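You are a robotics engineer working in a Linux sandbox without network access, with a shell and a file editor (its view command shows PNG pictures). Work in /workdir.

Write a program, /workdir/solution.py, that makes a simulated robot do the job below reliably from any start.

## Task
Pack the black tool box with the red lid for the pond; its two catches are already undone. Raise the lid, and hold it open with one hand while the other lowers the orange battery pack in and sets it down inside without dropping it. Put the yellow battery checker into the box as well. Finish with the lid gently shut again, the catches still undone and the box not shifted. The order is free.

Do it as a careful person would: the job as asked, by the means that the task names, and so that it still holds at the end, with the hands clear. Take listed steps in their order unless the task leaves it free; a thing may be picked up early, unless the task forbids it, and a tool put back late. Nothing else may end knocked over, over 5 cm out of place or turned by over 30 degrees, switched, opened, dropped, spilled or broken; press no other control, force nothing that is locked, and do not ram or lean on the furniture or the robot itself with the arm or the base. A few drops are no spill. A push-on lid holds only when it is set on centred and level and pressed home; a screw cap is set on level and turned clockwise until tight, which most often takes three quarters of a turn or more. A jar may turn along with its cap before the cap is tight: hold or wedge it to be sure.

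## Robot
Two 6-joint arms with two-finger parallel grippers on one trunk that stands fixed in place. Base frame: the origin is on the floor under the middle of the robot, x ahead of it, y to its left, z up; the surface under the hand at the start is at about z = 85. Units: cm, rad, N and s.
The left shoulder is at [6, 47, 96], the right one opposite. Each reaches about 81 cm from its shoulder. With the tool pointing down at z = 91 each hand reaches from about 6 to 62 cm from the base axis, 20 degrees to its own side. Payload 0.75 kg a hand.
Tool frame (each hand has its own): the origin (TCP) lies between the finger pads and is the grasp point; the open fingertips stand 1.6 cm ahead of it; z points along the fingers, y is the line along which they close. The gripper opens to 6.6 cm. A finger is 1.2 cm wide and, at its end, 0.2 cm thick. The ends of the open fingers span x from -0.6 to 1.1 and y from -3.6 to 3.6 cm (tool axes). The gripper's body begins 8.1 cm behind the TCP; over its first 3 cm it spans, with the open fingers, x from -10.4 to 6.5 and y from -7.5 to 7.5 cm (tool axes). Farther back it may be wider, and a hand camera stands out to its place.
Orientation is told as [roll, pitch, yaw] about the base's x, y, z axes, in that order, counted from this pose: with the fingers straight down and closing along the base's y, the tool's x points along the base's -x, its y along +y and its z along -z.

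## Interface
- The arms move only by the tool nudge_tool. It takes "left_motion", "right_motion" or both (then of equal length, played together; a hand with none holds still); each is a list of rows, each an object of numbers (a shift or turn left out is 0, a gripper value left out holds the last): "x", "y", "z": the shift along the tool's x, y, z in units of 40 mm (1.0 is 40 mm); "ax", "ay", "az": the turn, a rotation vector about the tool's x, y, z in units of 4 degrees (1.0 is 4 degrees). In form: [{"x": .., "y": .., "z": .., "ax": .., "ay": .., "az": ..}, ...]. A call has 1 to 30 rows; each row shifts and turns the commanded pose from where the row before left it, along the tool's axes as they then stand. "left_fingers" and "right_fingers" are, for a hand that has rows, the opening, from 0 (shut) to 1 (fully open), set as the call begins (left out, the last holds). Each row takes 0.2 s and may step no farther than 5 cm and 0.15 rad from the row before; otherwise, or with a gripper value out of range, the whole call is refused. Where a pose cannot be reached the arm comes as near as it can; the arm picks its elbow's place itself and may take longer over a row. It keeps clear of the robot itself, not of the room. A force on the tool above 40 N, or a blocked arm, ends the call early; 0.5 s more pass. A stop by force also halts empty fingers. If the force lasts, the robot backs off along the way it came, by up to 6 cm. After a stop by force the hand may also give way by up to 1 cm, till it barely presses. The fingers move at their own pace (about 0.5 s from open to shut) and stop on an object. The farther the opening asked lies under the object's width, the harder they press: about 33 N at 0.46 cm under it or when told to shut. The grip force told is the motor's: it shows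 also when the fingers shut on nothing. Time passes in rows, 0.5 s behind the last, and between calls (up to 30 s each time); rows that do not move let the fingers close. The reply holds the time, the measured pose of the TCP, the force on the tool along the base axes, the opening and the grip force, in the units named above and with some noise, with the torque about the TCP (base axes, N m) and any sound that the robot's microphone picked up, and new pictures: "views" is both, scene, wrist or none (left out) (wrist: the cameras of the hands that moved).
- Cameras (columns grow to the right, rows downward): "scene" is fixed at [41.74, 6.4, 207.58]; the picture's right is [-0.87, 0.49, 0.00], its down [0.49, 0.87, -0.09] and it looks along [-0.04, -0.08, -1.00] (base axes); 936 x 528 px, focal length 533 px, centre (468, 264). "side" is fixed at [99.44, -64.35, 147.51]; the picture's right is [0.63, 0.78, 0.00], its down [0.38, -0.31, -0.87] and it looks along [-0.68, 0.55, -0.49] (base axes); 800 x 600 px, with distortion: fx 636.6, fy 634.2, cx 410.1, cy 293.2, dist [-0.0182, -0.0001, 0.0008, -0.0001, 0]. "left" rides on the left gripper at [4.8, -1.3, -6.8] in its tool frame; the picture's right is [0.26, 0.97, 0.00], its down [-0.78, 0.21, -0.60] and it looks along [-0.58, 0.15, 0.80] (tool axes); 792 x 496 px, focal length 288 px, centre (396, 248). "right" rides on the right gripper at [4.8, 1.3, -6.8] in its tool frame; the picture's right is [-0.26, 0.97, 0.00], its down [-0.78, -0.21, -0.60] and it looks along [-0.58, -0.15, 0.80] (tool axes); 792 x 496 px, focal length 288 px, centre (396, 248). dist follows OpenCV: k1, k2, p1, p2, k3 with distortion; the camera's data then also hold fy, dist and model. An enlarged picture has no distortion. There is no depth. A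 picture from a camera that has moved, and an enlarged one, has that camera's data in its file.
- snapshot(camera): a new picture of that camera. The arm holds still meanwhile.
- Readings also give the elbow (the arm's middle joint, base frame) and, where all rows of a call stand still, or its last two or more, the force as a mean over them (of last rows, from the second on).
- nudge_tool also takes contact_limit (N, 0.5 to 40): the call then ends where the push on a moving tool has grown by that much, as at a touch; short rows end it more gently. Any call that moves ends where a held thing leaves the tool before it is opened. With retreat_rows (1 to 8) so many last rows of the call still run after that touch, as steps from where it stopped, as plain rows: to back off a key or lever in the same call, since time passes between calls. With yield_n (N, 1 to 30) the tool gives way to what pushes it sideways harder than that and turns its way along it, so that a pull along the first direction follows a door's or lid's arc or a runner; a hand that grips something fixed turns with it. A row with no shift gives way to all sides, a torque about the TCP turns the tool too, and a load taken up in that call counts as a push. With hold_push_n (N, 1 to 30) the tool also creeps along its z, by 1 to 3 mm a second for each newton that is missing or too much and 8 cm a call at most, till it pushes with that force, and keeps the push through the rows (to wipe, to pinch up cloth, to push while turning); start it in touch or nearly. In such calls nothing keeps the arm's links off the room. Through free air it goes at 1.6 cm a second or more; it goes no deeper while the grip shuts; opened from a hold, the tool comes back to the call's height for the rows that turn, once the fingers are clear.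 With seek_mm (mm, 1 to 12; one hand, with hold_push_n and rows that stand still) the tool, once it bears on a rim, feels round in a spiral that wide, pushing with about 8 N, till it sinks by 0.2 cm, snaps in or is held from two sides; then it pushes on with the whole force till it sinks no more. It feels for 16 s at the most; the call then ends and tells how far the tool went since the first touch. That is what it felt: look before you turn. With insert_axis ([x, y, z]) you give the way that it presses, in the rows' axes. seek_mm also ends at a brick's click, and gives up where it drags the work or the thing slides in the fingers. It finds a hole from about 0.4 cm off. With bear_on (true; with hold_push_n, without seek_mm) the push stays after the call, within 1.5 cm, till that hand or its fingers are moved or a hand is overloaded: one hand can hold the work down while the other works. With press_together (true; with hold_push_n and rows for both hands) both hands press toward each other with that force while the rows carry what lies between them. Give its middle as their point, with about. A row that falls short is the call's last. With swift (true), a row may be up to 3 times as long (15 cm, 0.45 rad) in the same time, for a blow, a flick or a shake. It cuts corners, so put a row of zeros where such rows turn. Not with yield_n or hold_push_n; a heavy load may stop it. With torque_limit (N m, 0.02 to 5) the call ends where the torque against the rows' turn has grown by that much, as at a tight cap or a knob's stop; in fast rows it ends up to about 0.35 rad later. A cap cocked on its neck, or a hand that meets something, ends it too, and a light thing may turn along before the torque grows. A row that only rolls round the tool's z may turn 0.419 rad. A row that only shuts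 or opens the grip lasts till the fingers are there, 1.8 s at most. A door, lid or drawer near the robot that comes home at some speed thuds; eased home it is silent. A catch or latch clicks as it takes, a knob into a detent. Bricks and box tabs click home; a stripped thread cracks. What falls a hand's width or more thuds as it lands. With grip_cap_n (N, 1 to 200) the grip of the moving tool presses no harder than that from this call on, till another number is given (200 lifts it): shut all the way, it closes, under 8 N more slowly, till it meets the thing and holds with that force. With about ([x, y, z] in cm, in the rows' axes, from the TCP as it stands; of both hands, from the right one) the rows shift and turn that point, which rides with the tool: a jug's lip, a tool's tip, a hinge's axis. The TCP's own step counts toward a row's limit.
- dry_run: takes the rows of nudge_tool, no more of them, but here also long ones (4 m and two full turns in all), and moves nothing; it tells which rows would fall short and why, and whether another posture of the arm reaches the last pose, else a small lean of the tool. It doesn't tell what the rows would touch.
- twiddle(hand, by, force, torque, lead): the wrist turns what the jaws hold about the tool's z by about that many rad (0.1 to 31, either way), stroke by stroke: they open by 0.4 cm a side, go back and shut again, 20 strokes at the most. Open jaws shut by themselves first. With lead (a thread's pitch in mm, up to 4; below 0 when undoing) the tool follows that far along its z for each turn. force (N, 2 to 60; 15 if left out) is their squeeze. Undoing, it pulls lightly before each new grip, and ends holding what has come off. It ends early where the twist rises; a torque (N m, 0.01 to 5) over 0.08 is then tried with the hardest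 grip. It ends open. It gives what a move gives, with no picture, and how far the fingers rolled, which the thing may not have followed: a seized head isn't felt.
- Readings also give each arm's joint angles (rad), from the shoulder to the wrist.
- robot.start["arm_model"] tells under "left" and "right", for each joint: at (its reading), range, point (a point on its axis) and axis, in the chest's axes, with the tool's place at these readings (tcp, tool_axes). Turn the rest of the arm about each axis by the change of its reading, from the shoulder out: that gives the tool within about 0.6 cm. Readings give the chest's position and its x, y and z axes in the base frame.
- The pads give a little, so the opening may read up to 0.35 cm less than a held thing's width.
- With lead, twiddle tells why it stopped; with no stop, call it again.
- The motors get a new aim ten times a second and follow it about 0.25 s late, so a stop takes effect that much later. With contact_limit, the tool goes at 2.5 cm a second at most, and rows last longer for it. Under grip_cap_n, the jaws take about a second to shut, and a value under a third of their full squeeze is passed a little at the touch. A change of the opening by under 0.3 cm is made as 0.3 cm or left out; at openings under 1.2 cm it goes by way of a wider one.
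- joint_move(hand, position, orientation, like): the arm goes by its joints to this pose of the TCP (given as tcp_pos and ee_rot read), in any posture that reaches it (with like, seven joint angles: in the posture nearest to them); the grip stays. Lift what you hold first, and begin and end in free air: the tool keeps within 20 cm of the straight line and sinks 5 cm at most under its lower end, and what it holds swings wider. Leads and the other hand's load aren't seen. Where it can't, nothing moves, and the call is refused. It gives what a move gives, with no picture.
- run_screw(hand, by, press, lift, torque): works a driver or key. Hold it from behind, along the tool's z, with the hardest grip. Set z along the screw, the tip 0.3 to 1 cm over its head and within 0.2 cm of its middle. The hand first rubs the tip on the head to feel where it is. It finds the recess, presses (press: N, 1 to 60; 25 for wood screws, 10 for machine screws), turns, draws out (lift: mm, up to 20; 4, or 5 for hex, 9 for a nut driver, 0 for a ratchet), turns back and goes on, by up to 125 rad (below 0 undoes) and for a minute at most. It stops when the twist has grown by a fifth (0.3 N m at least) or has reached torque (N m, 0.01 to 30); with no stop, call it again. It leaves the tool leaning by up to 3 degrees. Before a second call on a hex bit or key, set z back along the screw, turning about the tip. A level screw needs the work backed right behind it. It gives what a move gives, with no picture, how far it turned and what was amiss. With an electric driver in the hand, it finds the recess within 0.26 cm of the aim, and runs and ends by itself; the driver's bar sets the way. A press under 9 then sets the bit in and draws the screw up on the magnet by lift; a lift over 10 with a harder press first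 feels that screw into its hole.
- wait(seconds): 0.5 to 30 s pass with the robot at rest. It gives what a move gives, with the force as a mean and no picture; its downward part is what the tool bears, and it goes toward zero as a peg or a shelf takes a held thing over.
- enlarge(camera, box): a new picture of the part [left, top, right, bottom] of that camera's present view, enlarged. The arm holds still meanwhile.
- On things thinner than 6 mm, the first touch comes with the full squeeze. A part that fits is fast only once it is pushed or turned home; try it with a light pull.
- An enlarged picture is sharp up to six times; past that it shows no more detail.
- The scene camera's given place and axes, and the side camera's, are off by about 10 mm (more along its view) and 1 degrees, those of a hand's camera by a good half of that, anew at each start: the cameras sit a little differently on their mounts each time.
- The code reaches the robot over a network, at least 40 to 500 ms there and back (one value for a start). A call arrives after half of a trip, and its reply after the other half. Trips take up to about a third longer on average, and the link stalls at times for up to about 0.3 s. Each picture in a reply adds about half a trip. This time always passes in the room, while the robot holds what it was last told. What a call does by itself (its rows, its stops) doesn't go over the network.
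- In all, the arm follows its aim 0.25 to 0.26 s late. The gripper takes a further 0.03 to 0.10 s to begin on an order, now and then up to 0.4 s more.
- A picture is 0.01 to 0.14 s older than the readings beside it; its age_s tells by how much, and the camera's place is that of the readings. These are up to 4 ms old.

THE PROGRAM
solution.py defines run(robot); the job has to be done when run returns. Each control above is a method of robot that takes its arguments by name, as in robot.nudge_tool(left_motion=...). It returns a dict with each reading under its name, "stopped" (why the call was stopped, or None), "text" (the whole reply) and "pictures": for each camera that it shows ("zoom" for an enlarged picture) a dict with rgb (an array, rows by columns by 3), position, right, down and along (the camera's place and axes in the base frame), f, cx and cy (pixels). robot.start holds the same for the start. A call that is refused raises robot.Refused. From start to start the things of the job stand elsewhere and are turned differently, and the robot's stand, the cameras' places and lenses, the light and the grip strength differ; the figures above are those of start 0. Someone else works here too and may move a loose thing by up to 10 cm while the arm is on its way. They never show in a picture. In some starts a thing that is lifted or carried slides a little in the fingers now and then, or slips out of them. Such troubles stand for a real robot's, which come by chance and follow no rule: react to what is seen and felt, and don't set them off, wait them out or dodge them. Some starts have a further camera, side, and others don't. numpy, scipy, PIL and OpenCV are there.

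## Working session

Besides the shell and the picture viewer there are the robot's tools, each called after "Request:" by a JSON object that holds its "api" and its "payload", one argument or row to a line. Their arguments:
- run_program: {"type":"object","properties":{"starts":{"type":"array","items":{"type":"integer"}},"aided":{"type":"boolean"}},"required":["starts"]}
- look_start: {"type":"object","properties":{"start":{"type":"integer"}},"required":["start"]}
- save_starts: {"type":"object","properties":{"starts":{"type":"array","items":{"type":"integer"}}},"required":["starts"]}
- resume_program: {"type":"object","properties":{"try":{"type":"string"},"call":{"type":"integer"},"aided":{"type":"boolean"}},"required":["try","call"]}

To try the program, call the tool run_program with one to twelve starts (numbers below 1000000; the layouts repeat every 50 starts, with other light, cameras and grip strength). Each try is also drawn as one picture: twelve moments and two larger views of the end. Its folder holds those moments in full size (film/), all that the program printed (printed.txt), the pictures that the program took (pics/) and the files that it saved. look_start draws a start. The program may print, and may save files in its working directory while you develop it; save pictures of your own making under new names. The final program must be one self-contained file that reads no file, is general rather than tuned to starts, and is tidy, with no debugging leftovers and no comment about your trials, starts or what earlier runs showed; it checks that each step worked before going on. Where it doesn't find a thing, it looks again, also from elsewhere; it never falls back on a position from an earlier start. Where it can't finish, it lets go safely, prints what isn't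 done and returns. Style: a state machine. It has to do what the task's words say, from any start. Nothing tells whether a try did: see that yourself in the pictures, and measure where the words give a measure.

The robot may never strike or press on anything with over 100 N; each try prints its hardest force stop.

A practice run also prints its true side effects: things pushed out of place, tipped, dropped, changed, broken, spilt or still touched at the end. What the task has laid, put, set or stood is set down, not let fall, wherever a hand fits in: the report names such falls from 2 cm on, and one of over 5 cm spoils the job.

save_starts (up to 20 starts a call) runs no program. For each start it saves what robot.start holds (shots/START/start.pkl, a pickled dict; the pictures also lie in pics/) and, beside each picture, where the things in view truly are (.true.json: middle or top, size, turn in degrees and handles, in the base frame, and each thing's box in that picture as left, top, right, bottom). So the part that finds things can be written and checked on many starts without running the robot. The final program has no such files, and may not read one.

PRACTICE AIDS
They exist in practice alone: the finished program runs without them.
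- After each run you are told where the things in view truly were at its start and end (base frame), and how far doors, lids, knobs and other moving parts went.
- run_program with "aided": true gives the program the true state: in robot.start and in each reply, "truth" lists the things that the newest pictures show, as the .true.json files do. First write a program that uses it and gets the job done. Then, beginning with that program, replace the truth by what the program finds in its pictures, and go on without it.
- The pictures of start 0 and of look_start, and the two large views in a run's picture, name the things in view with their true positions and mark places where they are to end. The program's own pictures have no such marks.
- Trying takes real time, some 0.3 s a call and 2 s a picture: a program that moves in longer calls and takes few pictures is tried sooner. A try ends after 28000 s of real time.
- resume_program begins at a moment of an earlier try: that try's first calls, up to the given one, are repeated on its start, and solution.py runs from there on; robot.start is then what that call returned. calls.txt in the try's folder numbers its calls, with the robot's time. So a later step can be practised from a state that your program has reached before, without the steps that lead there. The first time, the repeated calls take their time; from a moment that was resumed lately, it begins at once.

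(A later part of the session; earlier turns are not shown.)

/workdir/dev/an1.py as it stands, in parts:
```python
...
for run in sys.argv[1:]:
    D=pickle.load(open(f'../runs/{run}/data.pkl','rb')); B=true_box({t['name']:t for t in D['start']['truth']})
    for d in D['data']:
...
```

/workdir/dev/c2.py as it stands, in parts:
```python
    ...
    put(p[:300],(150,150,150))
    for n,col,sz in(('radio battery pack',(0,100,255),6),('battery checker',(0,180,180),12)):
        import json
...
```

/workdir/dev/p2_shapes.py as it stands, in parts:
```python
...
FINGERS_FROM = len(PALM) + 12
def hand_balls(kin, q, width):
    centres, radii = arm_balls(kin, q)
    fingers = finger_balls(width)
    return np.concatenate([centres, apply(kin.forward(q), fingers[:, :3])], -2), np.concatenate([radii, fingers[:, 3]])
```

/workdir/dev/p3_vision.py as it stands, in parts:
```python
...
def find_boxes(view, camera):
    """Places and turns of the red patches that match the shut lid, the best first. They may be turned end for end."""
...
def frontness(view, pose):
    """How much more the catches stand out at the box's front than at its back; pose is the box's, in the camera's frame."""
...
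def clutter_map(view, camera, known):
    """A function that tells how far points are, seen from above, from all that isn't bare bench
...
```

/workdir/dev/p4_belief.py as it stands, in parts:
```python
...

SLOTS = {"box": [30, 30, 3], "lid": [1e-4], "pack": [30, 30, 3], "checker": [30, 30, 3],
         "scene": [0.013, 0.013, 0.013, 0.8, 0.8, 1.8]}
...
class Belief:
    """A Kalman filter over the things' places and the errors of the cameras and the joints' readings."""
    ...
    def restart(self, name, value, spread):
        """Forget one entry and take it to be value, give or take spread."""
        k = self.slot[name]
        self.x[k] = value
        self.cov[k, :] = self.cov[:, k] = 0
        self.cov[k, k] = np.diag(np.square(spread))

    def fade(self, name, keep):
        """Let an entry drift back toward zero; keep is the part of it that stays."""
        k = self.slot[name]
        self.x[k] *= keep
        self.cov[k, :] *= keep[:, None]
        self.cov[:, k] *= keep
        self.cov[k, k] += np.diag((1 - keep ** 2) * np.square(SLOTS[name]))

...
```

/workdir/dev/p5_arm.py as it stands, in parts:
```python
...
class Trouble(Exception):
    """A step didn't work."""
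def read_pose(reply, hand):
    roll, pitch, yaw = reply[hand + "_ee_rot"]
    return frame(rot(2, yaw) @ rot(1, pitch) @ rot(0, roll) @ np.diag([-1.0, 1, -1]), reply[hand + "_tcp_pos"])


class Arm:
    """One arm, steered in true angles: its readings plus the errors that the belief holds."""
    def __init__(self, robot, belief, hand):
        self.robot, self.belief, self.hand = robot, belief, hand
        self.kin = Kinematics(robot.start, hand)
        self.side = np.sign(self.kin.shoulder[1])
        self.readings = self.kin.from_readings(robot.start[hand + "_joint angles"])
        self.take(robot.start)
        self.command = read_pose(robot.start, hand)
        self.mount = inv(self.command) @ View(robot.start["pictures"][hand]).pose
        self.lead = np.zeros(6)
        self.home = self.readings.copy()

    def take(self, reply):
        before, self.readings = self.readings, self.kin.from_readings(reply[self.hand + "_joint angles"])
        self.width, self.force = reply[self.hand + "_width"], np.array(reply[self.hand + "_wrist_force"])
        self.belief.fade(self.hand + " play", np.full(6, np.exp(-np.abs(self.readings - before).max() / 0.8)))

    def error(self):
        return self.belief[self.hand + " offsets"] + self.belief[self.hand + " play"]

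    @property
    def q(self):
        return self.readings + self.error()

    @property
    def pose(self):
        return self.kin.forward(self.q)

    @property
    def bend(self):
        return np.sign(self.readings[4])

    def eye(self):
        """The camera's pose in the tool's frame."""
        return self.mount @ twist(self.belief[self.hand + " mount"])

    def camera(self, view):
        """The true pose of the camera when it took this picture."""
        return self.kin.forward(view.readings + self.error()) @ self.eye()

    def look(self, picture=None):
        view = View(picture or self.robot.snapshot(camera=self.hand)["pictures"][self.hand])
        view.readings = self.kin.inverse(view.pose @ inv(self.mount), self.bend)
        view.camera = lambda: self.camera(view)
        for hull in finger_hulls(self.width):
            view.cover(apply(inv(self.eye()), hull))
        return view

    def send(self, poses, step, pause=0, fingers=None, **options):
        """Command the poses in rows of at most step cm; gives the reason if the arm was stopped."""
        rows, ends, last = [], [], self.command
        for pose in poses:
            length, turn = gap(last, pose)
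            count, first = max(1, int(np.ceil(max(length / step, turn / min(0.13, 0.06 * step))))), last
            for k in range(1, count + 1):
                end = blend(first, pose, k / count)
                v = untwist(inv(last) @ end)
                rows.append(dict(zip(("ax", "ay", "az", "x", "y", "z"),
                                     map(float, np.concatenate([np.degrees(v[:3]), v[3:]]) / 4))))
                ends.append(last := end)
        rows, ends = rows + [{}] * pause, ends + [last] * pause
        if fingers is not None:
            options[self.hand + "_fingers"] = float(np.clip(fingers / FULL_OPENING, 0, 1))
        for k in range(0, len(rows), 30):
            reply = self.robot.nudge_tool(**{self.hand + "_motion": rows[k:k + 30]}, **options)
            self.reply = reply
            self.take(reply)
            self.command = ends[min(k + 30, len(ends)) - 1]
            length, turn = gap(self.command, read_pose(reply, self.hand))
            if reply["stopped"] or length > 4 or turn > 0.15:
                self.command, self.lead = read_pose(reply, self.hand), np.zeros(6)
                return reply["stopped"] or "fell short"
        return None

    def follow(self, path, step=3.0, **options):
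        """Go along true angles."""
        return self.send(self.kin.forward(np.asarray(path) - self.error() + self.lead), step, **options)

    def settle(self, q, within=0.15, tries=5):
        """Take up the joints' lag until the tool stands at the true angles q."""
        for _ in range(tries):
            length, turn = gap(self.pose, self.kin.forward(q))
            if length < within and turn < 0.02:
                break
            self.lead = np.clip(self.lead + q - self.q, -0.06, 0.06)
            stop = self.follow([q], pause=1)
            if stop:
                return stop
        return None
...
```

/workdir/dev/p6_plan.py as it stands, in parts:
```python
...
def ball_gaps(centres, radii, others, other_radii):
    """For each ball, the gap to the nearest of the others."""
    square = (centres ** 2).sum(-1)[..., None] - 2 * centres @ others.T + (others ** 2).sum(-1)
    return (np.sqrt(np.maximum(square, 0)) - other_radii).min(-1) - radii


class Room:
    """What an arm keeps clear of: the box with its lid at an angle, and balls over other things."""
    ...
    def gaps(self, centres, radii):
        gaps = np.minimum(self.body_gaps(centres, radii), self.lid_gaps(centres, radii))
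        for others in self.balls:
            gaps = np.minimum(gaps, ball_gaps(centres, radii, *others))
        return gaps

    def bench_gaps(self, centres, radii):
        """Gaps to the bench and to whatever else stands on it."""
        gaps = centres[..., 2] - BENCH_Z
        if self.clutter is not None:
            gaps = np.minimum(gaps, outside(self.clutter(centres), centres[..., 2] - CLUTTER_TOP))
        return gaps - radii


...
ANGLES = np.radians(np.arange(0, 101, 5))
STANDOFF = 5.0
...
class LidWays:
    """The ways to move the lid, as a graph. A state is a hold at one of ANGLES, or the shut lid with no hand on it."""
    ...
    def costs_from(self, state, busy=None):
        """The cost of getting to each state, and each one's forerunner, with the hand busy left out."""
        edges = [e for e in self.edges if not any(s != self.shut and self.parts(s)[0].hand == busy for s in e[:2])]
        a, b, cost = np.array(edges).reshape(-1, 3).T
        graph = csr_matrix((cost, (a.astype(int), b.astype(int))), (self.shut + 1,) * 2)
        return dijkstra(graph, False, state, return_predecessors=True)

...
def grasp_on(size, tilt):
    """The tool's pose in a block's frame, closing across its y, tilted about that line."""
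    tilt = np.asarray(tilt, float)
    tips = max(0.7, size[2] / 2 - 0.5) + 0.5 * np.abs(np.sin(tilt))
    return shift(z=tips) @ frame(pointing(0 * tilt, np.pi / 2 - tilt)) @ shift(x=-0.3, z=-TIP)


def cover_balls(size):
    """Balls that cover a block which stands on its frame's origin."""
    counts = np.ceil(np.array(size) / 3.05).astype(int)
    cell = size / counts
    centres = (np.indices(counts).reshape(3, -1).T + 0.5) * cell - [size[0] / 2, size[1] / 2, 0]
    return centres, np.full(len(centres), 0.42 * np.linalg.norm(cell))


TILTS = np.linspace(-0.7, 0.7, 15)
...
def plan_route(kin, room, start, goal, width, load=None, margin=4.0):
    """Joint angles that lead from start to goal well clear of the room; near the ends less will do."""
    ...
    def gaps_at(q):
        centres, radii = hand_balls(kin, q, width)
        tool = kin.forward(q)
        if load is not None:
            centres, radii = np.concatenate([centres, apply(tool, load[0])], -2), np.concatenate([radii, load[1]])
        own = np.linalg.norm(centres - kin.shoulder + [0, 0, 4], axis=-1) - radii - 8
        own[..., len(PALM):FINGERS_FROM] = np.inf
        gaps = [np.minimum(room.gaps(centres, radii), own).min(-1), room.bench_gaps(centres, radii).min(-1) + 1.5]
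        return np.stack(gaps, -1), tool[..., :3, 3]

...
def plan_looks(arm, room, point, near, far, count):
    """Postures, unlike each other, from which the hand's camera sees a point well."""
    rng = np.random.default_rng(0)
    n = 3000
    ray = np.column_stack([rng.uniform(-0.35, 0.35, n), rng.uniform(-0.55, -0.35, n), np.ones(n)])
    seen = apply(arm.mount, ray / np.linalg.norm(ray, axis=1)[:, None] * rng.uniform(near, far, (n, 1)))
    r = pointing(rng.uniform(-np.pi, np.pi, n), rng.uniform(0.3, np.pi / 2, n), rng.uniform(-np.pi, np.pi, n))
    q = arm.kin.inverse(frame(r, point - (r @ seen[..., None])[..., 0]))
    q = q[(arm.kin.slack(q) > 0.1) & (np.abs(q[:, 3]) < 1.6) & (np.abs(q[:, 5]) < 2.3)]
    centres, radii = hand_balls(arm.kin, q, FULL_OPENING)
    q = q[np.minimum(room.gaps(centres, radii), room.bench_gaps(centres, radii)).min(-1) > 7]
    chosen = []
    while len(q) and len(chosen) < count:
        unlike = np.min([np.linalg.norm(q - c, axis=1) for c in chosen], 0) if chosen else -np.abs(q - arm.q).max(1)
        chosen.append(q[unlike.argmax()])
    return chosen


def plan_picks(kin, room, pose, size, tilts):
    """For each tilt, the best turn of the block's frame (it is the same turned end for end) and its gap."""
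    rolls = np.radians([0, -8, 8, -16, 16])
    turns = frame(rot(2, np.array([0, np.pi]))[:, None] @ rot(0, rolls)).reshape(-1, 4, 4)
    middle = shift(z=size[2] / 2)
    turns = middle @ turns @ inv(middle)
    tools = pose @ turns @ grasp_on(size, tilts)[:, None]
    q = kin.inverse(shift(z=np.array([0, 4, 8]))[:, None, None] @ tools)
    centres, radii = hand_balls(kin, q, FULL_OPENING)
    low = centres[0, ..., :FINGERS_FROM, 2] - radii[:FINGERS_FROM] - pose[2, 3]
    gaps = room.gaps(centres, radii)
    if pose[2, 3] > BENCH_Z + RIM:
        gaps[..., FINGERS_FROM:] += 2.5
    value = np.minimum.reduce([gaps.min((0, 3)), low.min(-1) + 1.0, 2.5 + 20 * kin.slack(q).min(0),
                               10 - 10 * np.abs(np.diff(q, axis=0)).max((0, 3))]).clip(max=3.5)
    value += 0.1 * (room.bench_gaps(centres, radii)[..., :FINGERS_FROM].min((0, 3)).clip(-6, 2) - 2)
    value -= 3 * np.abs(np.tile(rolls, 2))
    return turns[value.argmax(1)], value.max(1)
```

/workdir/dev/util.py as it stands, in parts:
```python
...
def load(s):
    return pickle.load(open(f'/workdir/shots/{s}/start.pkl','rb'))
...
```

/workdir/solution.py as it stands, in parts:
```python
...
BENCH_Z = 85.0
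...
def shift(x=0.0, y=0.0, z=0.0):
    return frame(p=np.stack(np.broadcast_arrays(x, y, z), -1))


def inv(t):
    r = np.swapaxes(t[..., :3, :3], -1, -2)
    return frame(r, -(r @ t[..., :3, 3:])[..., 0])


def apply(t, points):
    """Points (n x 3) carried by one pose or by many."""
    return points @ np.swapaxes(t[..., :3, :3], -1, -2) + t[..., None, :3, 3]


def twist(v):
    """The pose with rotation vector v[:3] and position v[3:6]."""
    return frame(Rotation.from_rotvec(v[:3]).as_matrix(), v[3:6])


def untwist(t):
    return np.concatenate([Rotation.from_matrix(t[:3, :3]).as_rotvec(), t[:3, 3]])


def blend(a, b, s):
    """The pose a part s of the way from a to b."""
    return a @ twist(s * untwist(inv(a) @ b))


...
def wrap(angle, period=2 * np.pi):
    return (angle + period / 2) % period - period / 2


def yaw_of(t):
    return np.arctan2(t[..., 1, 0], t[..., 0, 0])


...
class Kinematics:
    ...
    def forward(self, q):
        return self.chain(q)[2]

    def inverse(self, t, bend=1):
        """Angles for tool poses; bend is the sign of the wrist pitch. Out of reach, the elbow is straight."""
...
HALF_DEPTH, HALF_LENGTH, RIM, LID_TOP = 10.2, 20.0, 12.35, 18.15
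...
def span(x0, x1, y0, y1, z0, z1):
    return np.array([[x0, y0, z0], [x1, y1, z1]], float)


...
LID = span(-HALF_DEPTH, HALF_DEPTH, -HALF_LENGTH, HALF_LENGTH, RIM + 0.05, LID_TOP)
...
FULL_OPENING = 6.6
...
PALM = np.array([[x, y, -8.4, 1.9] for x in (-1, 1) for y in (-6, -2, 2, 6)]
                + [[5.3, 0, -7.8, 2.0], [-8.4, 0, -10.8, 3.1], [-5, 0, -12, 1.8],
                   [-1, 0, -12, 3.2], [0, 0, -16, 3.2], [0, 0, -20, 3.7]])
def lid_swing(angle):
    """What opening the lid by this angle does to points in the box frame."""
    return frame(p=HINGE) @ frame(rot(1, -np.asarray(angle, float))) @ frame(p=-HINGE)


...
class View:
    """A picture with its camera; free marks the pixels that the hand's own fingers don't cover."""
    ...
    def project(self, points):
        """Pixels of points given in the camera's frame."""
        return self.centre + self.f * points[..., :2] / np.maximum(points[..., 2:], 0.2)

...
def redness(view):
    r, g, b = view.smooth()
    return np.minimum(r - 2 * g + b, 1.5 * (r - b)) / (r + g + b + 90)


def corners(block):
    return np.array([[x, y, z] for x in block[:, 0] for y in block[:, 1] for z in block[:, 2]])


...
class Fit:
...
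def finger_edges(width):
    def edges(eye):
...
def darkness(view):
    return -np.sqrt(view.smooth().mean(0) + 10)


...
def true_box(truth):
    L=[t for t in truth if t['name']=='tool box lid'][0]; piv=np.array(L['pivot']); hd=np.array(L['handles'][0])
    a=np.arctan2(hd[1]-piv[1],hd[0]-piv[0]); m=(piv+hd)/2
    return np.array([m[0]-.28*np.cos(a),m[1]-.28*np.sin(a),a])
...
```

```bash
cd /workdir/dev; python3 - <<'EOF'
s=open('p4_belief.py').read()
s=s.replace('''SLOTS = {"box": [30, 30, 3], "lid"''','''SLOTS = {"box": [30, 30, 3], "origin": [30, 30, 3], "lid"''')
s=s.replace('''    def fade(self''','''    def loosen(self, name, spread):
        """Allow that an entry has changed by about this much."""
        k = self.slot[name]
        self.cov[k, k] += np.diag(np.square(spread))

    def copy(self, source, name):
        a, b = self.slot[source], self.slot[name]
        self.x[b] = self.x[a]
        self.cov[b, :] = self.cov[a, :]
        self.cov[:, b] = self.cov[:, a]

    def fade(self''')
open('p4_belief.py','w').write(s)

s=open('p5_arm.py').read()
s=s.replace('''        self.home = self.readings.copy()
''','''        self.home = self.readings.copy()
        self.load = None
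''')
s=s.replace('''    @property
    def bend(self):
        return np.sign(self.readings[4])
''','''    def angles_for(self, poses):
        return self.kin.inverse(poses, np.sign(self.readings[4]))

    def balls(self):
        return hand_balls(self.kin, self.q, self.width)
''')
s=s.replace("self.kin.inverse(view.pose @ inv(self.mount), self.bend)","self.angles_for(view.pose @ inv(self.mount))")
a=s.index('    def send(')
s=s[:a]+'''    def send(self, poses, step, pause=0, fingers=None, **options):
        """Command the poses in rows of at most step cm."""
        rows, ends, last = [], [], self.command
        for pose in poses:
            length, turn = gap(last, pose)
            count, first = max(1, int(np.ceil(max(length / step, turn / min(0.13, 0.06 * step))))), last
            for k in range(1, count + 1):
                end = blend(first, pose, k / count)
                v = untwist(inv(last) @ end)
                rows.append(dict(zip(("ax", "ay", "az", "x", "y", "z"),
                                     map(float, np.concatenate([np.degrees(v[:3]), v[3:]]) / 4))))
                ends.append(last := end)
        rows, ends = rows + [{}] * pause, ends + [last] * pause
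        if fingers is not None:
            options[self.hand + "_fingers"] = float(np.clip(fingers / FULL_OPENING, 0, 1))
        for k in range(0, len(rows), 30):
            reply = self.robot.nudge_tool(**{self.hand + "_motion": rows[k:k + 30]}, **options)
            self.take(reply)
            self.command = ends[min(k + 30, len(ends)) - 1]
            length, turn = gap(self.command, read_pose(reply, self.hand))
            if reply["stopped"] or length > 4.5 or turn > 0.2:
                self.command, self.lead = read_pose(reply, self.hand), np.zeros(6)
                raise Trouble(f"the {self.hand} arm stopped: {reply['stopped'] or 'it fell short'}")

    def follow(self, path, step=3.0, **options):
        """Go along true angles."""
        self.send(self.kin.forward(np.asarray(path) - self.error() + self.lead), step, **options)

    def catch_up(self, q, gain=1.0):
        """Lead the joints by what they lag behind the true angles q."""
        self.lead = np.clip(self.lead + gain * (q - self.q), -0.06, 0.06)

    def settle(self, q, within=0.15, tries=5):
        """Take up the joints' lag until the tool stands at the true angles q."""
        for _ in range(tries):
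            length, turn = gap(self.pose, self.kin.forward(q))
            if length < within and turn < 0.02:
                break
            self.catch_up(q)
            self.follow([q], pause=1)

    def glide(self, pose, step=1.0, within=0.15, **options):
        """Go straight to a true pose."""
        first = self.pose
        length, turn = gap(first, pose)
        count = int(max(length / step, turn / 0.06)) + 1
        path = self.angles_for(np.array([blend(first, pose, k / count) for k in range(1, count + 1)]))
        self.follow(path, 1.3 * step, **options)
        self.settle(path[-1], within)

    def grip(self, opening, cap=200):
        self.send([], 1, pause=4, fingers=opening, grip_cap_n=cap)
'''
open('p5_arm.py','w').write(s)
s=open('p6_plan.py').read()
s=s.replace('''        gaps = [np.minimum(room.gaps(centres, radii), own).min(-1), room.bench_gaps(centres, radii).min(-1) + 1.5]
        return np.stack(gaps, -1), tool[..., :3, 3]''','''        low = room.bench_gaps(centres, radii) + 1.5
        own[..., len(PALM):FINGERS_FROM] = low[..., FINGERS_FROM - 4:FINGERS_FROM] = np.inf
        return np.stack([np.minimum(room.gaps(centres, radii), own).min(-1), low.min(-1)], -1), tool[..., :3, 3]''').replace('''        own[..., len(PALM):FINGERS_FROM] = np.inf
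''','')
s=s.replace("np.minimum(room.gaps(centres, radii), room.bench_gaps(centres, radii)).min(-1) > 7]","np.minimum(room.gaps(centres, radii), room.bench_gaps(centres, radii) + 10 * (radii > 4.4)).min(-1) > 7]")
s=s.replace("room.bench_gaps(centres, radii)[..., :FINGERS_FROM].min((0, 3))","room.bench_gaps(centres, radii)[..., :len(PALM)].min((0, 3))")
open('p6_plan.py','w').write(s)
EOF
cat > p7_job.py <<'EOF'
# ---------------------------------------------------------------- the job

class Thing:
    """A loose block. size is as it rests now, level the height of what it rests on."""

    def __init__(self, belief, name, size):
        self.belief, self.name, self.size = belief, name, np.array(size)
        self.level, self.found, self.packed, self.carrier = 0.0, False, False, None

    @property
    def pose(self):
        return self.belief.place(self.name) @ shift(z=self.level)

    def balls(self):
        centres, radii = cover_balls(self.size)
        return apply(self.pose, centres), radii


class Job:
    """The state machine: each state is a method that gives the next one."""

    def __init__(self, robot):
        self.robot, self.belief = robot, Belief()
        self.arms = {hand: Arm(robot, self.belief, hand) for hand in ("left", "right")}
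        self.things = [Thing(self.belief, "pack", [5.8, 2.8, 5.1]), Thing(self.belief, "checker", [8.4, 5.2, 2.6])]
        self.clutter = self.ways = self.lid_state = None
        self.thing = self.placer = self.goal = None

    def run(self):
        state = self.survey
        while state:
            state = state()

    # ---- looking

    def other(self, arm):
        return next(a for a in self.arms.values() if a is not arm)

    def mask_arms(self, view, arms):
        for arm in arms:
            centres, radii = arm.balls()
            view.cover_balls(apply(inv(view.camera()), centres), radii + 1.0)
        return view

    def hand_view(self, arm):
        return self.mask_arms(arm.look(), [self.other(arm)])

    def scene_view(self, picture=None, around=None):
        """A picture of the fixed camera, whole or enlarged around some points."""
        if around is not None:
            whole = self.scene_view(self.robot.start["pictures"]["scene"])
            pixels, size = whole.project(apply(inv(whole.camera()), around)), whole.free.shape[::-1]
            frame_box = np.concatenate([np.clip(pixels.min(0) - 20, 0, size), np.clip(pixels.max(0) + 20, 0, size)])
            picture = self.robot.enlarge(camera="scene", box=[int(c) for c in frame_box])["pictures"]["zoom"]
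        view = View(picture or self.robot.snapshot(camera="scene")["pictures"]["scene"])
        view.camera = lambda: view.pose @ twist(self.belief["scene"])
        return self.mask_arms(view, self.arms.values())

    def see_lid(self, view):
        return self.belief.observe(view, redness(view), lid_edges,
                                   lambda: inv(view.camera()) @ self.belief.place("lid"), 0.03, 0.4).good

    def see_lid_from_above(self):
        return self.see_lid(self.scene_view(around=apply(self.belief.place("lid"), corners(LID))))

    def front_of(self, view):
        return frontness(view, inv(view.camera()) @ self.belief.place("box"))

    # ---- moving

    def room(self, arm, but=None):
        balls = [self.other(arm).balls()]
        balls += [t.balls() for t in self.things if t.found and t.carrier is None and t is not but]
        return Room(self.belief.place("box"), self.belief["lid"][0], balls, self.clutter)

    def travel(self, arm, q, opening=None, margin=4.0, but=None):
        width = max(arm.width, opening or 0)
        path = plan_route(arm.kin, self.room(arm, but), arm.q, q, width, arm.load, margin)
        arm.lead *= 0.5
        arm.follow(path[1:], 3.0 if arm.load is None else 2.2, pause=1, fingers=opening)

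    def park(self, arm):
        if np.abs(arm.readings - arm.home).max() > 0.1:
            self.travel(arm, arm.home + arm.error())

    # ---- the lid

    @property
    def hold(self):
        return self.ways.parts(self.lid_state)[0]

    def pinch(self, hold):
        """Bring a free hand to the lid and close it there."""
        arm = self.arms[hold.hand]

        def target(back):
            return self.belief.place("lid") @ hold.grip @ shift(z=-back)

        q = arm.kin.inverse(target(STANDOFF), hold.bend)
        self.travel(arm, q, hold.opening)
        arm.settle(q, 0.4)
        if not self.see_lid(self.hand_view(arm)):
            self.see_lid_from_above()
        arm.glide(target(2.0), within=0.25)
        self.see_lid(self.hand_view(arm))
        arm.glide(target(0), 0.7)
        arm.grip(0)
        if abs(arm.width - hold.thickness) > 0.45:
            raise Trouble(f"the {arm.hand} hand missed the lid's {hold.part}")

    def unpinch(self, hold):
        arm = self.arms[hold.hand]
        arm.grip(hold.opening)
        arm.glide(arm.pose @ shift(z=-STANDOFF), within=1.0)

    def swing(self, hold, angle):
        """Turn the held lid to an angle, and on the way bring the box to where it first stood."""
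        arm, belief = self.arms[hold.hand], self.belief
        first, box = belief["lid"][0], belief.place("box")
        grip = inv(belief.place("lid")) @ arm.pose
        stages = int(np.ceil(abs(angle - first) / 0.16)) or 1
        for stage in range(stages):
            parts = (stage + np.linspace(0.25, 1, 4)) / stages
            boxes = np.array([blend(box, belief.place("origin"), part) for part in parts])
            path = arm.angles_for(boxes @ lid_swing(first + parts * (angle - first)) @ grip)
            arm.follow(path, 0.6 if angle == 0 and stage == stages - 1 else 1.3)
            arm.catch_up(path[-1], 0.8)
            if arm.width < hold.thickness - 0.45:
                raise Trouble("the lid slipped away")
        arm.settle(path[-1], 0.2, 3)
        belief["box"][:] = belief["origin"]
        belief["lid"][0] = angle
        belief.loosen("box", [0.4, 0.4, 0.015])
        belief.loosen("lid", [0.025])
        self.see_lid_from_above()

    def move_lid(self, goal):
        """Take the lid to a state of the graph."""
        busy = next((arm.hand for arm in self.arms.values() if arm.load is not None), None)
        states = self.ways.way(self.lid_state, goal, busy)
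        for state, after in zip(states[1:], states[2:] + [None]):
            (old, _), (new, k) = self.ways.parts(self.lid_state), self.ways.parts(state)
            if new is not old:
                if new is not None:
                    self.pinch(new)
                if old is not None:
                    self.unpinch(old)
                    self.park(self.arms[old.hand])
                    self.belief.loosen("box", [0.3, 0.3, 0.01])
                    self.belief.loosen("lid", [0.02])
                    self.see_lid_from_above()
            elif after is None or self.ways.parts(after)[0] is not new:
                self.swing(new, ANGLES[k])
            else:
                continue
            self.lid_state = state

    # ---- states

    def survey(self):
        """Find the box and measure it with both hands' cameras, which also measures the arms' errors."""
        belief = self.belief
        for arm in self.arms.values():
            view = View(self.robot.start["pictures"][arm.hand])
            belief.observe(view, darkness(view), finger_edges(arm.width), lambda: inv(arm.eye()), 0.5, 0.6)
        view = self.scene_view(self.robot.start["pictures"]["scene"])
        for place in find_boxes(view, view.camera()):
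            belief.restart("box", place, [2, 2, 0.05])
            belief["box"][2] += np.pi * (self.front_of(view) < 0)
            if self.see_lid(view):
                break
        else:
            raise Trouble("the box isn't found")
        self.see_lid_from_above()
        for thing in self.things:
            self.spot(thing, view)
        bodies = [apply(belief.place("box"), corners(span(-11, 11, -21, 21, 0, 19)))]
        bodies += [apply(t.pose, corners(span(-5.5, 5.5, -4, 4, 0, 6))) for t in self.things if t.found]
        self.clutter = clutter_map(view, view.camera(), bodies)
        front = self.front_of(view)
        for arm in self.arms.values():
            top = apply(belief.place("box"), np.array([[0, 0, LID_TOP]]))[0]
            for q in plan_looks(arm, self.room(arm), top, 24, 40, 3):
                self.travel(arm, q, margin=7)
                view = self.hand_view(arm)
                if self.see_lid(view):
                    front += self.front_of(view)
            self.park(arm)
        belief["box"][2] += np.pi * (front < 0)
        belief.copy("box", "origin")
        self.ways = LidWays(self.arms, belief.place("box"))
        self.lid_state = self.ways.shut
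        return self.choose

    def options(self, thing, placer):
        """The cheapest state of the lid in which this arm can stow the thing, and its cost."""
        ways, best = self.ways, (np.inf, None)
        own = self.fetcher(thing) is placer
        costs = ways.costs_from(self.lid_state, None)[0] if own else ways.costs_from(ways.shut, placer.hand)[0] + 3
        costs = costs + 0.5 * ways.costs_from(ways.shut)[0]
        packed = [t.balls() for t in self.things if t.packed]
        for k in (16, 18, 20):
            states = [i * len(ANGLES) + k for i, hold in enumerate(ways.holds) if hold.hand != placer.hand]
            states = [state for state in states if np.isfinite(costs[state])]
            if not states:
                continue
            way, tilt, gap = plan_stow(placer.kin, Room(self.belief.place("origin"), ANGLES[k], packed), thing.size)
            centres, radii = hand_balls(placer.kin, placer.kin.inverse(way @ grasp_on(thing.size, tilt)), FULL_OPENING)
            for state in states:
                hold = ways.parts(state)[0]
                least = min(gap, ball_gaps(centres, radii, hold.centres[0, k], hold.radii).min() - 1)
                cost = costs[state] + 0.3 * hold.strain[k] + 2 * max(0, 2.4 - least) ** 2
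                if least > 0 and cost < best[0]:
                    best = (cost, state)
        return best

    def fetcher(self, thing):
        return min(self.arms.values(), key=lambda arm: np.linalg.norm(thing.pose[:3, 3] - arm.kin.shoulder))

    def choose(self):
        """Settle which thing comes next, which arm stows it and how the other holds the lid."""
        plans = []
        for thing in (t for t in self.things if not t.packed):
            placer = self.fetcher(thing)
            cost, goal = self.options(thing, placer)
            if cost > 5:
                rival = self.options(thing, self.other(placer))
                if rival[0] < cost:
                    (cost, goal), placer = rival, self.other(placer)
            if goal is None:
                raise Trouble(f"no way to stow the {thing.name}")
            plans.append((placer is self.fetcher(thing), cost, len(plans), thing, placer, goal))
        if not plans:
            return self.shut
        own, _, _, self.thing, self.placer, self.goal = min(plans)
        return self.open if own else self.pass_over

    def open(self):
        self.move_lid(self.goal)
        return self.fetch if self.placer.load is None else self.stow

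    def pick(self, arm, thing, tilt):
        """Take a thing up, with the tool tilted about the line along which it closes."""
        def grasp():
            turn, value = plan_picks(arm.kin, self.room(arm, thing), thing.pose, thing.size, np.array([tilt]))
            return thing.pose @ turn[0] @ grasp_on(thing.size, tilt)

        q = arm.kin.inverse(shift(z=10) @ grasp())
        self.travel(arm, q, FULL_OPENING)
        for height in (6.0, 0.0):
            self.see_thing(thing, self.hand_view(arm))
            arm.glide(shift(z=height) @ grasp(), 1.5)
        arm.grip(0)
        if abs(arm.width - thing.size[1]) > 0.6:
            raise Trouble(f"the {thing.name} isn't between the fingers")
        thing.carrier, thing.tilt = arm, tilt
        centres, radii = cover_balls(thing.size)
        arm.load = (apply(inv(grasp_on(thing.size, tilt)), centres), radii)
        arm.glide(shift(z=8) @ arm.pose, 1.5, 2.0)

    def fetch(self):
        arm, thing = self.placer, self.thing
        self.spot(thing, self.scene_view())
        room = self.room(arm, thing)
        worth = plan_picks(arm.kin, room, thing.pose, thing.size, TILTS)[1]
        room = Room(room.box, ANGLES[self.ways.parts(self.goal)[1]], room.balls)
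        _, tilt, _ = plan_stow(arm.kin, room, thing.size, TILTS, worth)
        self.pick(arm, thing, tilt)
        return self.stow if self.lid_state == self.goal else self.open

    def set_down(self, arm, thing, pose):
        """Lower a thing from just over a pose until it bears on what is under it, and open the hand."""
        tool = pose @ grasp_on(thing.size, thing.tilt)
        arm.glide(shift(z=1.2) @ tool, 0.8, 0.25)
        arm.follow(arm.angles_for(shift(z=np.linspace(0.8, -0.8, 5)) @ tool), 0.5, pause=1)
        arm.grip(min(FULL_OPENING, thing.size[1] + 2.0))
        arm.load = thing.carrier = None
        thing.level = pose[2, 3] - BENCH_Z
        self.belief.restart(thing.name, [*pose[:2, 3], yaw_of(pose)], [0.6, 0.6, 0.06])

    def stow(self):
        arm, thing, belief = self.placer, self.thing, self.belief
        way, _, gap = plan_stow(arm.kin, self.room(arm), thing.size, np.array([thing.tilt]), [9.0])
        way, grasp = inv(belief.place("box")) @ way, grasp_on(thing.size, thing.tilt)
        q = arm.kin.inverse(belief.place("box") @ way[-1] @ grasp)
        self.travel(arm, q)
        arm.settle(q, 0.4)
        for pose in way[-2:0:-1]:
            arm.glide(belief.place("box") @ pose @ grasp, 1.2, 0.5)
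        self.set_down(arm, thing, belief.place("box") @ way[0])
        for pose in way[1:]:
            arm.glide(belief.place("box") @ pose @ grasp, 1.2, 0.7)
        self.see_thing(thing, self.hand_view(arm))
        thing.packed = True
        return self.choose

    def shut(self):
        self.move_lid(self.ways.shut)
        for arm in self.arms.values():
            self.park(arm)
        return None


def run(robot):
    Job(robot).run()
EOF
cat > debug.py <<'EOF'
# ---- development wrapper
import pickle, time, traceback
np.set_printoptions(suppress=True,precision=2,linewidth=190)
LOG=open('log.txt','w'); DATA=[]; VIEWS=[]
def log(*a): print(*a,file=LOG,flush=True)
class Spy:
    def __init__(s,robot):
        s.r=robot; s.start=robot.start; s.Refused=robot.Refused; s.T={}; s.n=0; s.pics=0; s.note(robot.start); s.first=dict(s.T)
    def note(s,r):
        for t in r.get('truth',[]): s.T[t['name']]=t
        s.pics+=len(r.get('pictures') or {})
        if r.get('stopped'): log('   STOP',s.n,r['stopped'])
        for l in r.get('text','').split('\n'):
            if 'heard' in l: log('   HEARD',s.n,l)
    def __getattr__(s,k):
        def f(**kw):
            r=getattr(s.r,k)(**kw); s.n+=1; s.note(r); return r
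        return f
    def tr(s):
        if 'tool box lid' not in s.T: return ''
        b=s.box(s.T); b0=s.box(s.first)
        return f"[lid {s.T['tool box lid']['now']} shift {b[:2]-b0[:2]} {np.degrees(wrap(b[2]-b0[2])):.1f}]"
    @staticmethod
    def box(T):
        L=T['tool box lid']; p=np.array(L['pivot']); ax=L['axis']; a=np.arctan2(ax[1],ax[0])+np.pi/2
        return np.array([p[0]+10.55*np.cos(a),p[1]+10.55*np.sin(a),a])
NAMES={'pack':'radio battery pack','checker':'battery checker'}
def traced(cls,name,info=lambda *a,**k:''):
    f=getattr(cls,name)
    def g(self,*a,**k):
        try: r=f(self,*a,**k)
        except Exception as e:
            log(f'#{SPY.n} {name} RAISES',e); raise
        t=info(self,r,*a,**k)
        if t is not None: log(f'#{SPY.n} {name}',t,SPY.tr())
        return r
    g.__name__=name
    setattr(cls,name,g)
def bel(j):
    b=j.belief; d=b['box']-b['origin']
    return f"bel lid {np.degrees(b['lid'][0]):.1f} shift {d[:2]} {np.degrees(d[2]):.1f}"
def hs(h): return f"{h.hand[0]}{'+-'[h.bend<0]}{h.part}"
def th(t): 
    x=SPY.T.get(NAMES[t.name]); return f"{t.name} bel {t.belief[t.name][:2]} {np.degrees(t.belief[t.name][2]):.0f} "+(f"true {x['centre']} {x['yaw']} tilt {x['tilt']} foot {x['foot_top_z'][0]}" if x else '')
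_obs=Belief.observe
def observe(self,view,image,edges,pose_of,*a,**k):
    g=pose_of(); f=_obs(self,view,image,edges,pose_of,*a,**k)
    log(f'      fit {SPY.n}',f.good,f.count,round(f.share,2),np.degrees(f.x[:3]).round(1),f.x[3:].round(1))
    FITS.append((SPY.n,view.rgb.astype(np.uint8),view.free.copy(),view.f,view.centre,g,f.pose,view.project(apply(f.pose,edges(inv(f.pose)[:3,3])[0])),f.good))
    return f
FITS=[]
Belief.observe=observe
_follow=Arm.follow
def follow(self,path,*a,**k):
    q0=self.readings.copy(); cmd=np.asarray(path)-self.error()+self.lead
    try: _follow(self,path,*a,**k)
    finally: DATA.append((SPY.n,self.hand,q0,cmd,self.readings.copy(),self.force.copy(),self.load is not None))
Arm.follow=follow
traced(Job,'survey',lambda j,r:f"box {j.belief['box']} "+(f"true {Spy.box(SPY.T)}" if SPY.T else '')+' off '+' '.join(str(np.degrees(a.error()).round(1)) for a in j.arms.values()))
traced(Job,'choose',lambda j,r:f"{r.__name__} {j.thing.name} {j.placer.hand} {hs(j.ways.parts(j.goal)[0])} {j.ways.parts(j.goal)[1]*5}")
traced(Job,'pinch',lambda j,r,h:f"{hs(h)} w {j.arms[h.hand].width} err {untwist(inv(j.belief.place('lid')@h.grip)@j.arms[h.hand].pose)[3:]}")
traced(Job,'unpinch',lambda j,r,h:hs(h))
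traced(Job,'swing',lambda j,r,h,a:f"{hs(h)} {np.degrees(a):.0f} w {j.arms[h.hand].width} {bel(j)}")
traced(Job,'pick',lambda j,r,a,t,tilt:f"{a.hand} tilt {np.degrees(tilt):.0f} w {a.width} {th(t)}")
traced(Job,'set_down',lambda j,r,a,t,p:f"{a.hand} dz {(a.pose[2,3]-(p@grasp_on(t.size,t.tilt))[2,3]):.2f} {th(t)}")
traced(Job,'stow',lambda j,r:th(j.thing))
traced(Job,'shut',lambda j,r:bel(j))
_stow=plan_stow
def plan_stow(*a,**k):
    r=_stow(*a,**k); log('      stow plan',round(np.degrees(a[1].angle)),'tilt',round(np.degrees(r[1])),'gap',round(r[2],2),(inv(a[1].box)@r[0][0])[:2,3]); return r
def run(robot):
    global SPY
    SPY=Spy(robot); t0=time.time()
    try: Job(SPY).run()
    except Exception: log(traceback.format_exc()[-900:]); print('FAILED')
    log('calls',SPY.n,'pics',SPY.pics,'real',round(time.time()-t0),'cpu',round(time.process_time()))
    pickle.dump(DATA,open('data.pkl','wb'))
    for k,(n,rgb,free,f,c,g,p,uv,good) in enumerate(FITS):
        im=rgb[:,:,::-1].copy(); im[free==0,0]=140
        for u in uv:
            if abs(u).max()<5000: cv2.circle(im,(int(u[0]*16),int(u[1]*16)),20,(0,255,0) if good else (255,0,255),-1,cv2.LINE_AA,4)
        cv2.putText(im,str(n),(4,24),0,.8,(0,255,255),2); cv2.imwrite(f'fit_{n:03d}_{k:02d}.jpg',im)
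EOF
cat > stub.py <<'EOF'
def _spot(self,thing,view):
    x=SPY.T[NAMES[thing.name]]
    if thing.packed or thing.level: return True
    off=self.belief['box'][:2]-Spy.box(SPY.T)[:2]
    self.belief.restart(thing.name,[x['centre'][0],x['centre'][1],np.radians(x['yaw'])],[.3,.3,.02]); thing.found=True
    return True
Job.spot=_spot; Job.see_thing=_spot
EOF
cat p[1-7]_*.py debug.py stub.py > ../solution.py; python3 -c "
import json;print([t for t in json.load(open('/workdir/shots/9/pics/000_scene.true.json'))['things'] if t['name']=='tool box lid'])"; python3 -m pyflakes ../solution.py 2>/dev/null | head
```

```text
[{'name': 'tool box lid', 'centre': [43.1, -3.9, 101.7], 'handles': [[44.2, -14.7, 98.0]], 'moves': 'turns', 'axis': [-1.0, -0.1, 0.0], 'pivot': [42.0, 6.8, 97.4], 'now': -0.0, 'shut_open': [0.0, 105.0], 'box': [391, 191, 585, 473]}]
```

Request:
{"api": "run_program", "payload": {
  "starts": [10,0],
  "aided": true
}}

```text
start 10: the program ran to its end; ended at 337 s after 162 calls; force stops 0; side effects: none; picture: runs/008_start10/film.png
truly, at the start (base frame, cm): tool box lid middle [40.6, -0.4, 101.7], turned to -0.0 degrees (shut 0.0, open 105.0); radio battery pack middle [50.9, -28.1, 87.5], turned 12.0 degrees; tool box middle [40.4, -0.4, 91.1], turned -89.0 degrees; battery checker middle [40.1, 28.6, 86.5], turned -123.0 degrees; vice jaw middle [28.0, -67.0, 92.0], slid to 0.0 (shut 0.0, open 8.0); vice screw bar middle [20.5, -67.0, 89.6], turned to 0.0 degrees (shut 0.0, open 200.0); right tool box catch middle [28.1, -11.7, 93.7], turned to 100.0 degrees (shut 0.0, open 100.0); hull end cap middle [58.5, 55.0, 85.8], turned -90.0 degrees; brass nut middle [60.2, -54.6, 86.6], turned 2.0 degrees; left tool box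 catch middle [28.0, 10.7, 93.7], turned to 100.0 degrees (shut 0.0, open 100.0); deck hatch plate middle [60.0, -41.0, 85.3], turned -90.0 degrees; steel parts dish middle [60.0, -58.0, 87.1], turned -90.0 degrees; brass nut middle [62.2, -55.0, 86.6], turned -90.0 degrees; rudder push rod middle [69.6, 43.4, 95.9], slid to -0.0 (shut 0.0, open 0.7); tray power lead middle [61.2, 25.5, 92.1], turned to 0.0 degrees (shut 0.0, open -25.0); rudder servo wheel middle [65.8, 29.3, 95.4], turned to 0.0 degrees (shut 0.0, open 45.0)
truly, at the end (base frame, cm): tool box lid middle [57.5, -4.3, 106.7], turned to 105.0 degrees (shut 0.0, open 105.0); radio battery pack middle [43.2, -5.0, 87.9], turned 13.0 degrees; tool box middle [40.7, 1.8, 91.1], turned -110.0 degrees; battery checker middle [45.4, 7.7, 86.9], turned -54.0 degrees; left tool box catch middle [32.9, 16.5, 93.7], turned to 100.0 degrees (shut 0.0, open 100.0); right tool box catch middle [25.2, -4.5, 93.7], turned to 100.0 degrees (shut 0.0, open 100.0); tray power lead middle [61.2, 25.5, 92.1], turned to 0.0 degrees (shut 0.0, open -25.0); small steel hex key middle [65.9, 11.7, 86.6], turned -54.0 degrees; medium steel hex key middle [66.3, 11.6, 86.7], turned -54.0 degrees; tiny steel hex key middle [67.8, 8.9, 85.7], turned -54.0 degrees; large steel hex key middle [66.8, 11.4, 86.5], turned -54.0 degrees; thin hex key middle [67.2, 17.3, 85.1], turned -90.0 degrees; rudder servo wheel middle [65.8, 29.3, 95.4], turned to 0.0 degrees (shut 0.0, open 45.0); plane servo wheel middle [68.2, 30.7, 95.3], turned to -0.0 degrees (shut 0.0, open 45.0); deck hatch plate middle [60.0, -41.0, 85.3], turned -90.0 degrees; drive battery middle [75.5, -19.5, 86.2], turned -90.0 degrees
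truly, parts that move: tool box lid turns from 0 (shut) to 105 (open) degrees: -0 at the start, -0 to 105 on the way, 105 at the end; vice jaw slides from 0 (shut) to 80 (open) mm: 0 at the start, 0 to 0 on the way, 0 at the end; vice screw bar turns from 0 (shut) to 200 (open) degrees: 0 at the start, 0 to 0 on the way, 0 at the end; right tool box catch turns from 0 (shut) to 100 (open) degrees: 100 at the start, 100 to 100 on the way, 100 at the end; left tool box catch turns from 0 (shut) to 100 (open) degrees: 100 at the start, 100 to 100 on the way, 100 at the end; rudder push rod slides from 0 (shut) to 7 (open) mm: -0 at the start, -0 to -0 on the way, -0 at the end; tray power lead turns from 0 (shut) to -25 (open) degrees: 0 at the start, 0 to 0 on the way, 0 at the end; rudder servo wheel turns from 0 (shut) to 45 (open) degrees: 0 at the start, 0 to 0 on the way, 0 at the end
FAILED

start 0: the program ran to its end; ended at 143 s after 58 calls; force stops 0; side effects: tool box lid is still touched; picture: runs/008_start0/film.png
truly, at the start (base frame, cm): tool box lid middle [43.5, -10.4, 101.7], turned to -0.0 degrees (shut 0.0, open 105.0); radio battery pack middle [50.0, -43.3, 87.5], turned 104.0 degrees; tool box middle [43.7, -10.4, 91.1], turned 93.0 degrees; battery checker middle [47.4, 34.3, 86.5], turned 81.0 degrees; vice jaw middle [28.0, -72.0, 92.0], slid to 0.0 (shut 0.0, open 8.0); vice screw bar middle [20.5, -72.0, 89.6], turned to 0.0 degrees (shut 0.0, open 200.0); hull end cap middle [58.5, 50.0, 85.8], turned -90.0 degrees; deck hatch plate middle [60.0, -46.0, 85.3], turned -90.0 degrees; left tool box catch middle [56.5, -21.0, 93.7], turned to 100.0 degrees (shut 0.0, open 100.0); brass nut middle [60.2, -59.6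, 86.6], turned 2.0 degrees; steel parts dish middle [60.0, -63.0, 87.1], turned -90.0 degrees
truly, at the end (base frame, cm): tool box lid middle [26.5, -11.6, 106.7], turned to 105.0 degrees (shut 0.0, open 105.0); radio battery pack middle [50.0, -43.3, 87.5], turned 104.0 degrees; tool box middle [44.4, -10.7, 91.1], turned 93.0 degrees; battery checker middle [48.1, 40.6, 86.5], turned 80.0 degrees; tray power lead middle [61.2, 20.5, 92.1], turned to 0.0 degrees (shut 0.0, open -25.0); hull end cap middle [58.5, 50.0, 85.8], turned -90.0 degrees; submarine drive tray middle [69.3, 31.2, 91.2], turned -90.0 degrees; rudder servo wheel middle [65.8, 24.3, 95.4], turned to 0.0 degrees (shut 0.0, open 45.0); plane servo wheel middle [68.2, 25.7, 95.3], turned to -0.0 degrees (shut 0.0, open 45.0); rudder push rod middle [69.6, 38.4, 95.9], slid to -0.0 (shut 0.0, open 0.7); port drive shaft middle [70.2, 44.6, 92.8], turned to -0.0 degrees (shut 0.0, open 360.0); plane push rod middle [72.8, 38.3, 95.8], slid to -0.0 (shut 0.0, open 0.7); thin hex key middle [67.2, 12.3, 85.1], turned -90.0 degrees; starboard drive shaft middle [75.3, 43.1, 92.6], turned to -0.0 degrees (shut 0.0, open 360.0); small steel hex key middle [65.9, 6.7, 86.6], turned -54.0 degrees; medium steel hex key middle [66.3, 6.6, 86.7], turned -54.0 degrees
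truly, parts that move: tool box lid turns from 0 (shut) to 105 (open) degrees: -0 at the start, -0 to 105 on the way, 105 at the end; vice jaw slides from 0 (shut) to 80 (open) mm: 0 at the start, 0 to 0 on the way, 0 at the end; vice screw bar turns from 0 (shut) to 200 (open) degrees: 0 at the start, 0 to 0 on the way, 0 at the end; left tool box catch turns from 0 (shut) to 100 (open) degrees: 100 at the start, 100 to 100 on the way, 100 at the end; right tool box catch turns from 0 (shut) to 100 (open) degrees: 100 at the start, 100 to 100 on the way, 100 at the end; tray power lead turns from 0 (shut) to -25 (open) degrees: 0 at the start, 0 to 0 on the way, 0 at the end; rudder servo wheel turns from 0 (shut) to 45 (open) degrees: 0 at the start, 0 to 0 on the way, 0 at the end; plane servo wheel turns from 0 (shut) to 45 (open) degrees: -0 at the start, -0 to -0 on the way, -0 at the end
FAILED
```

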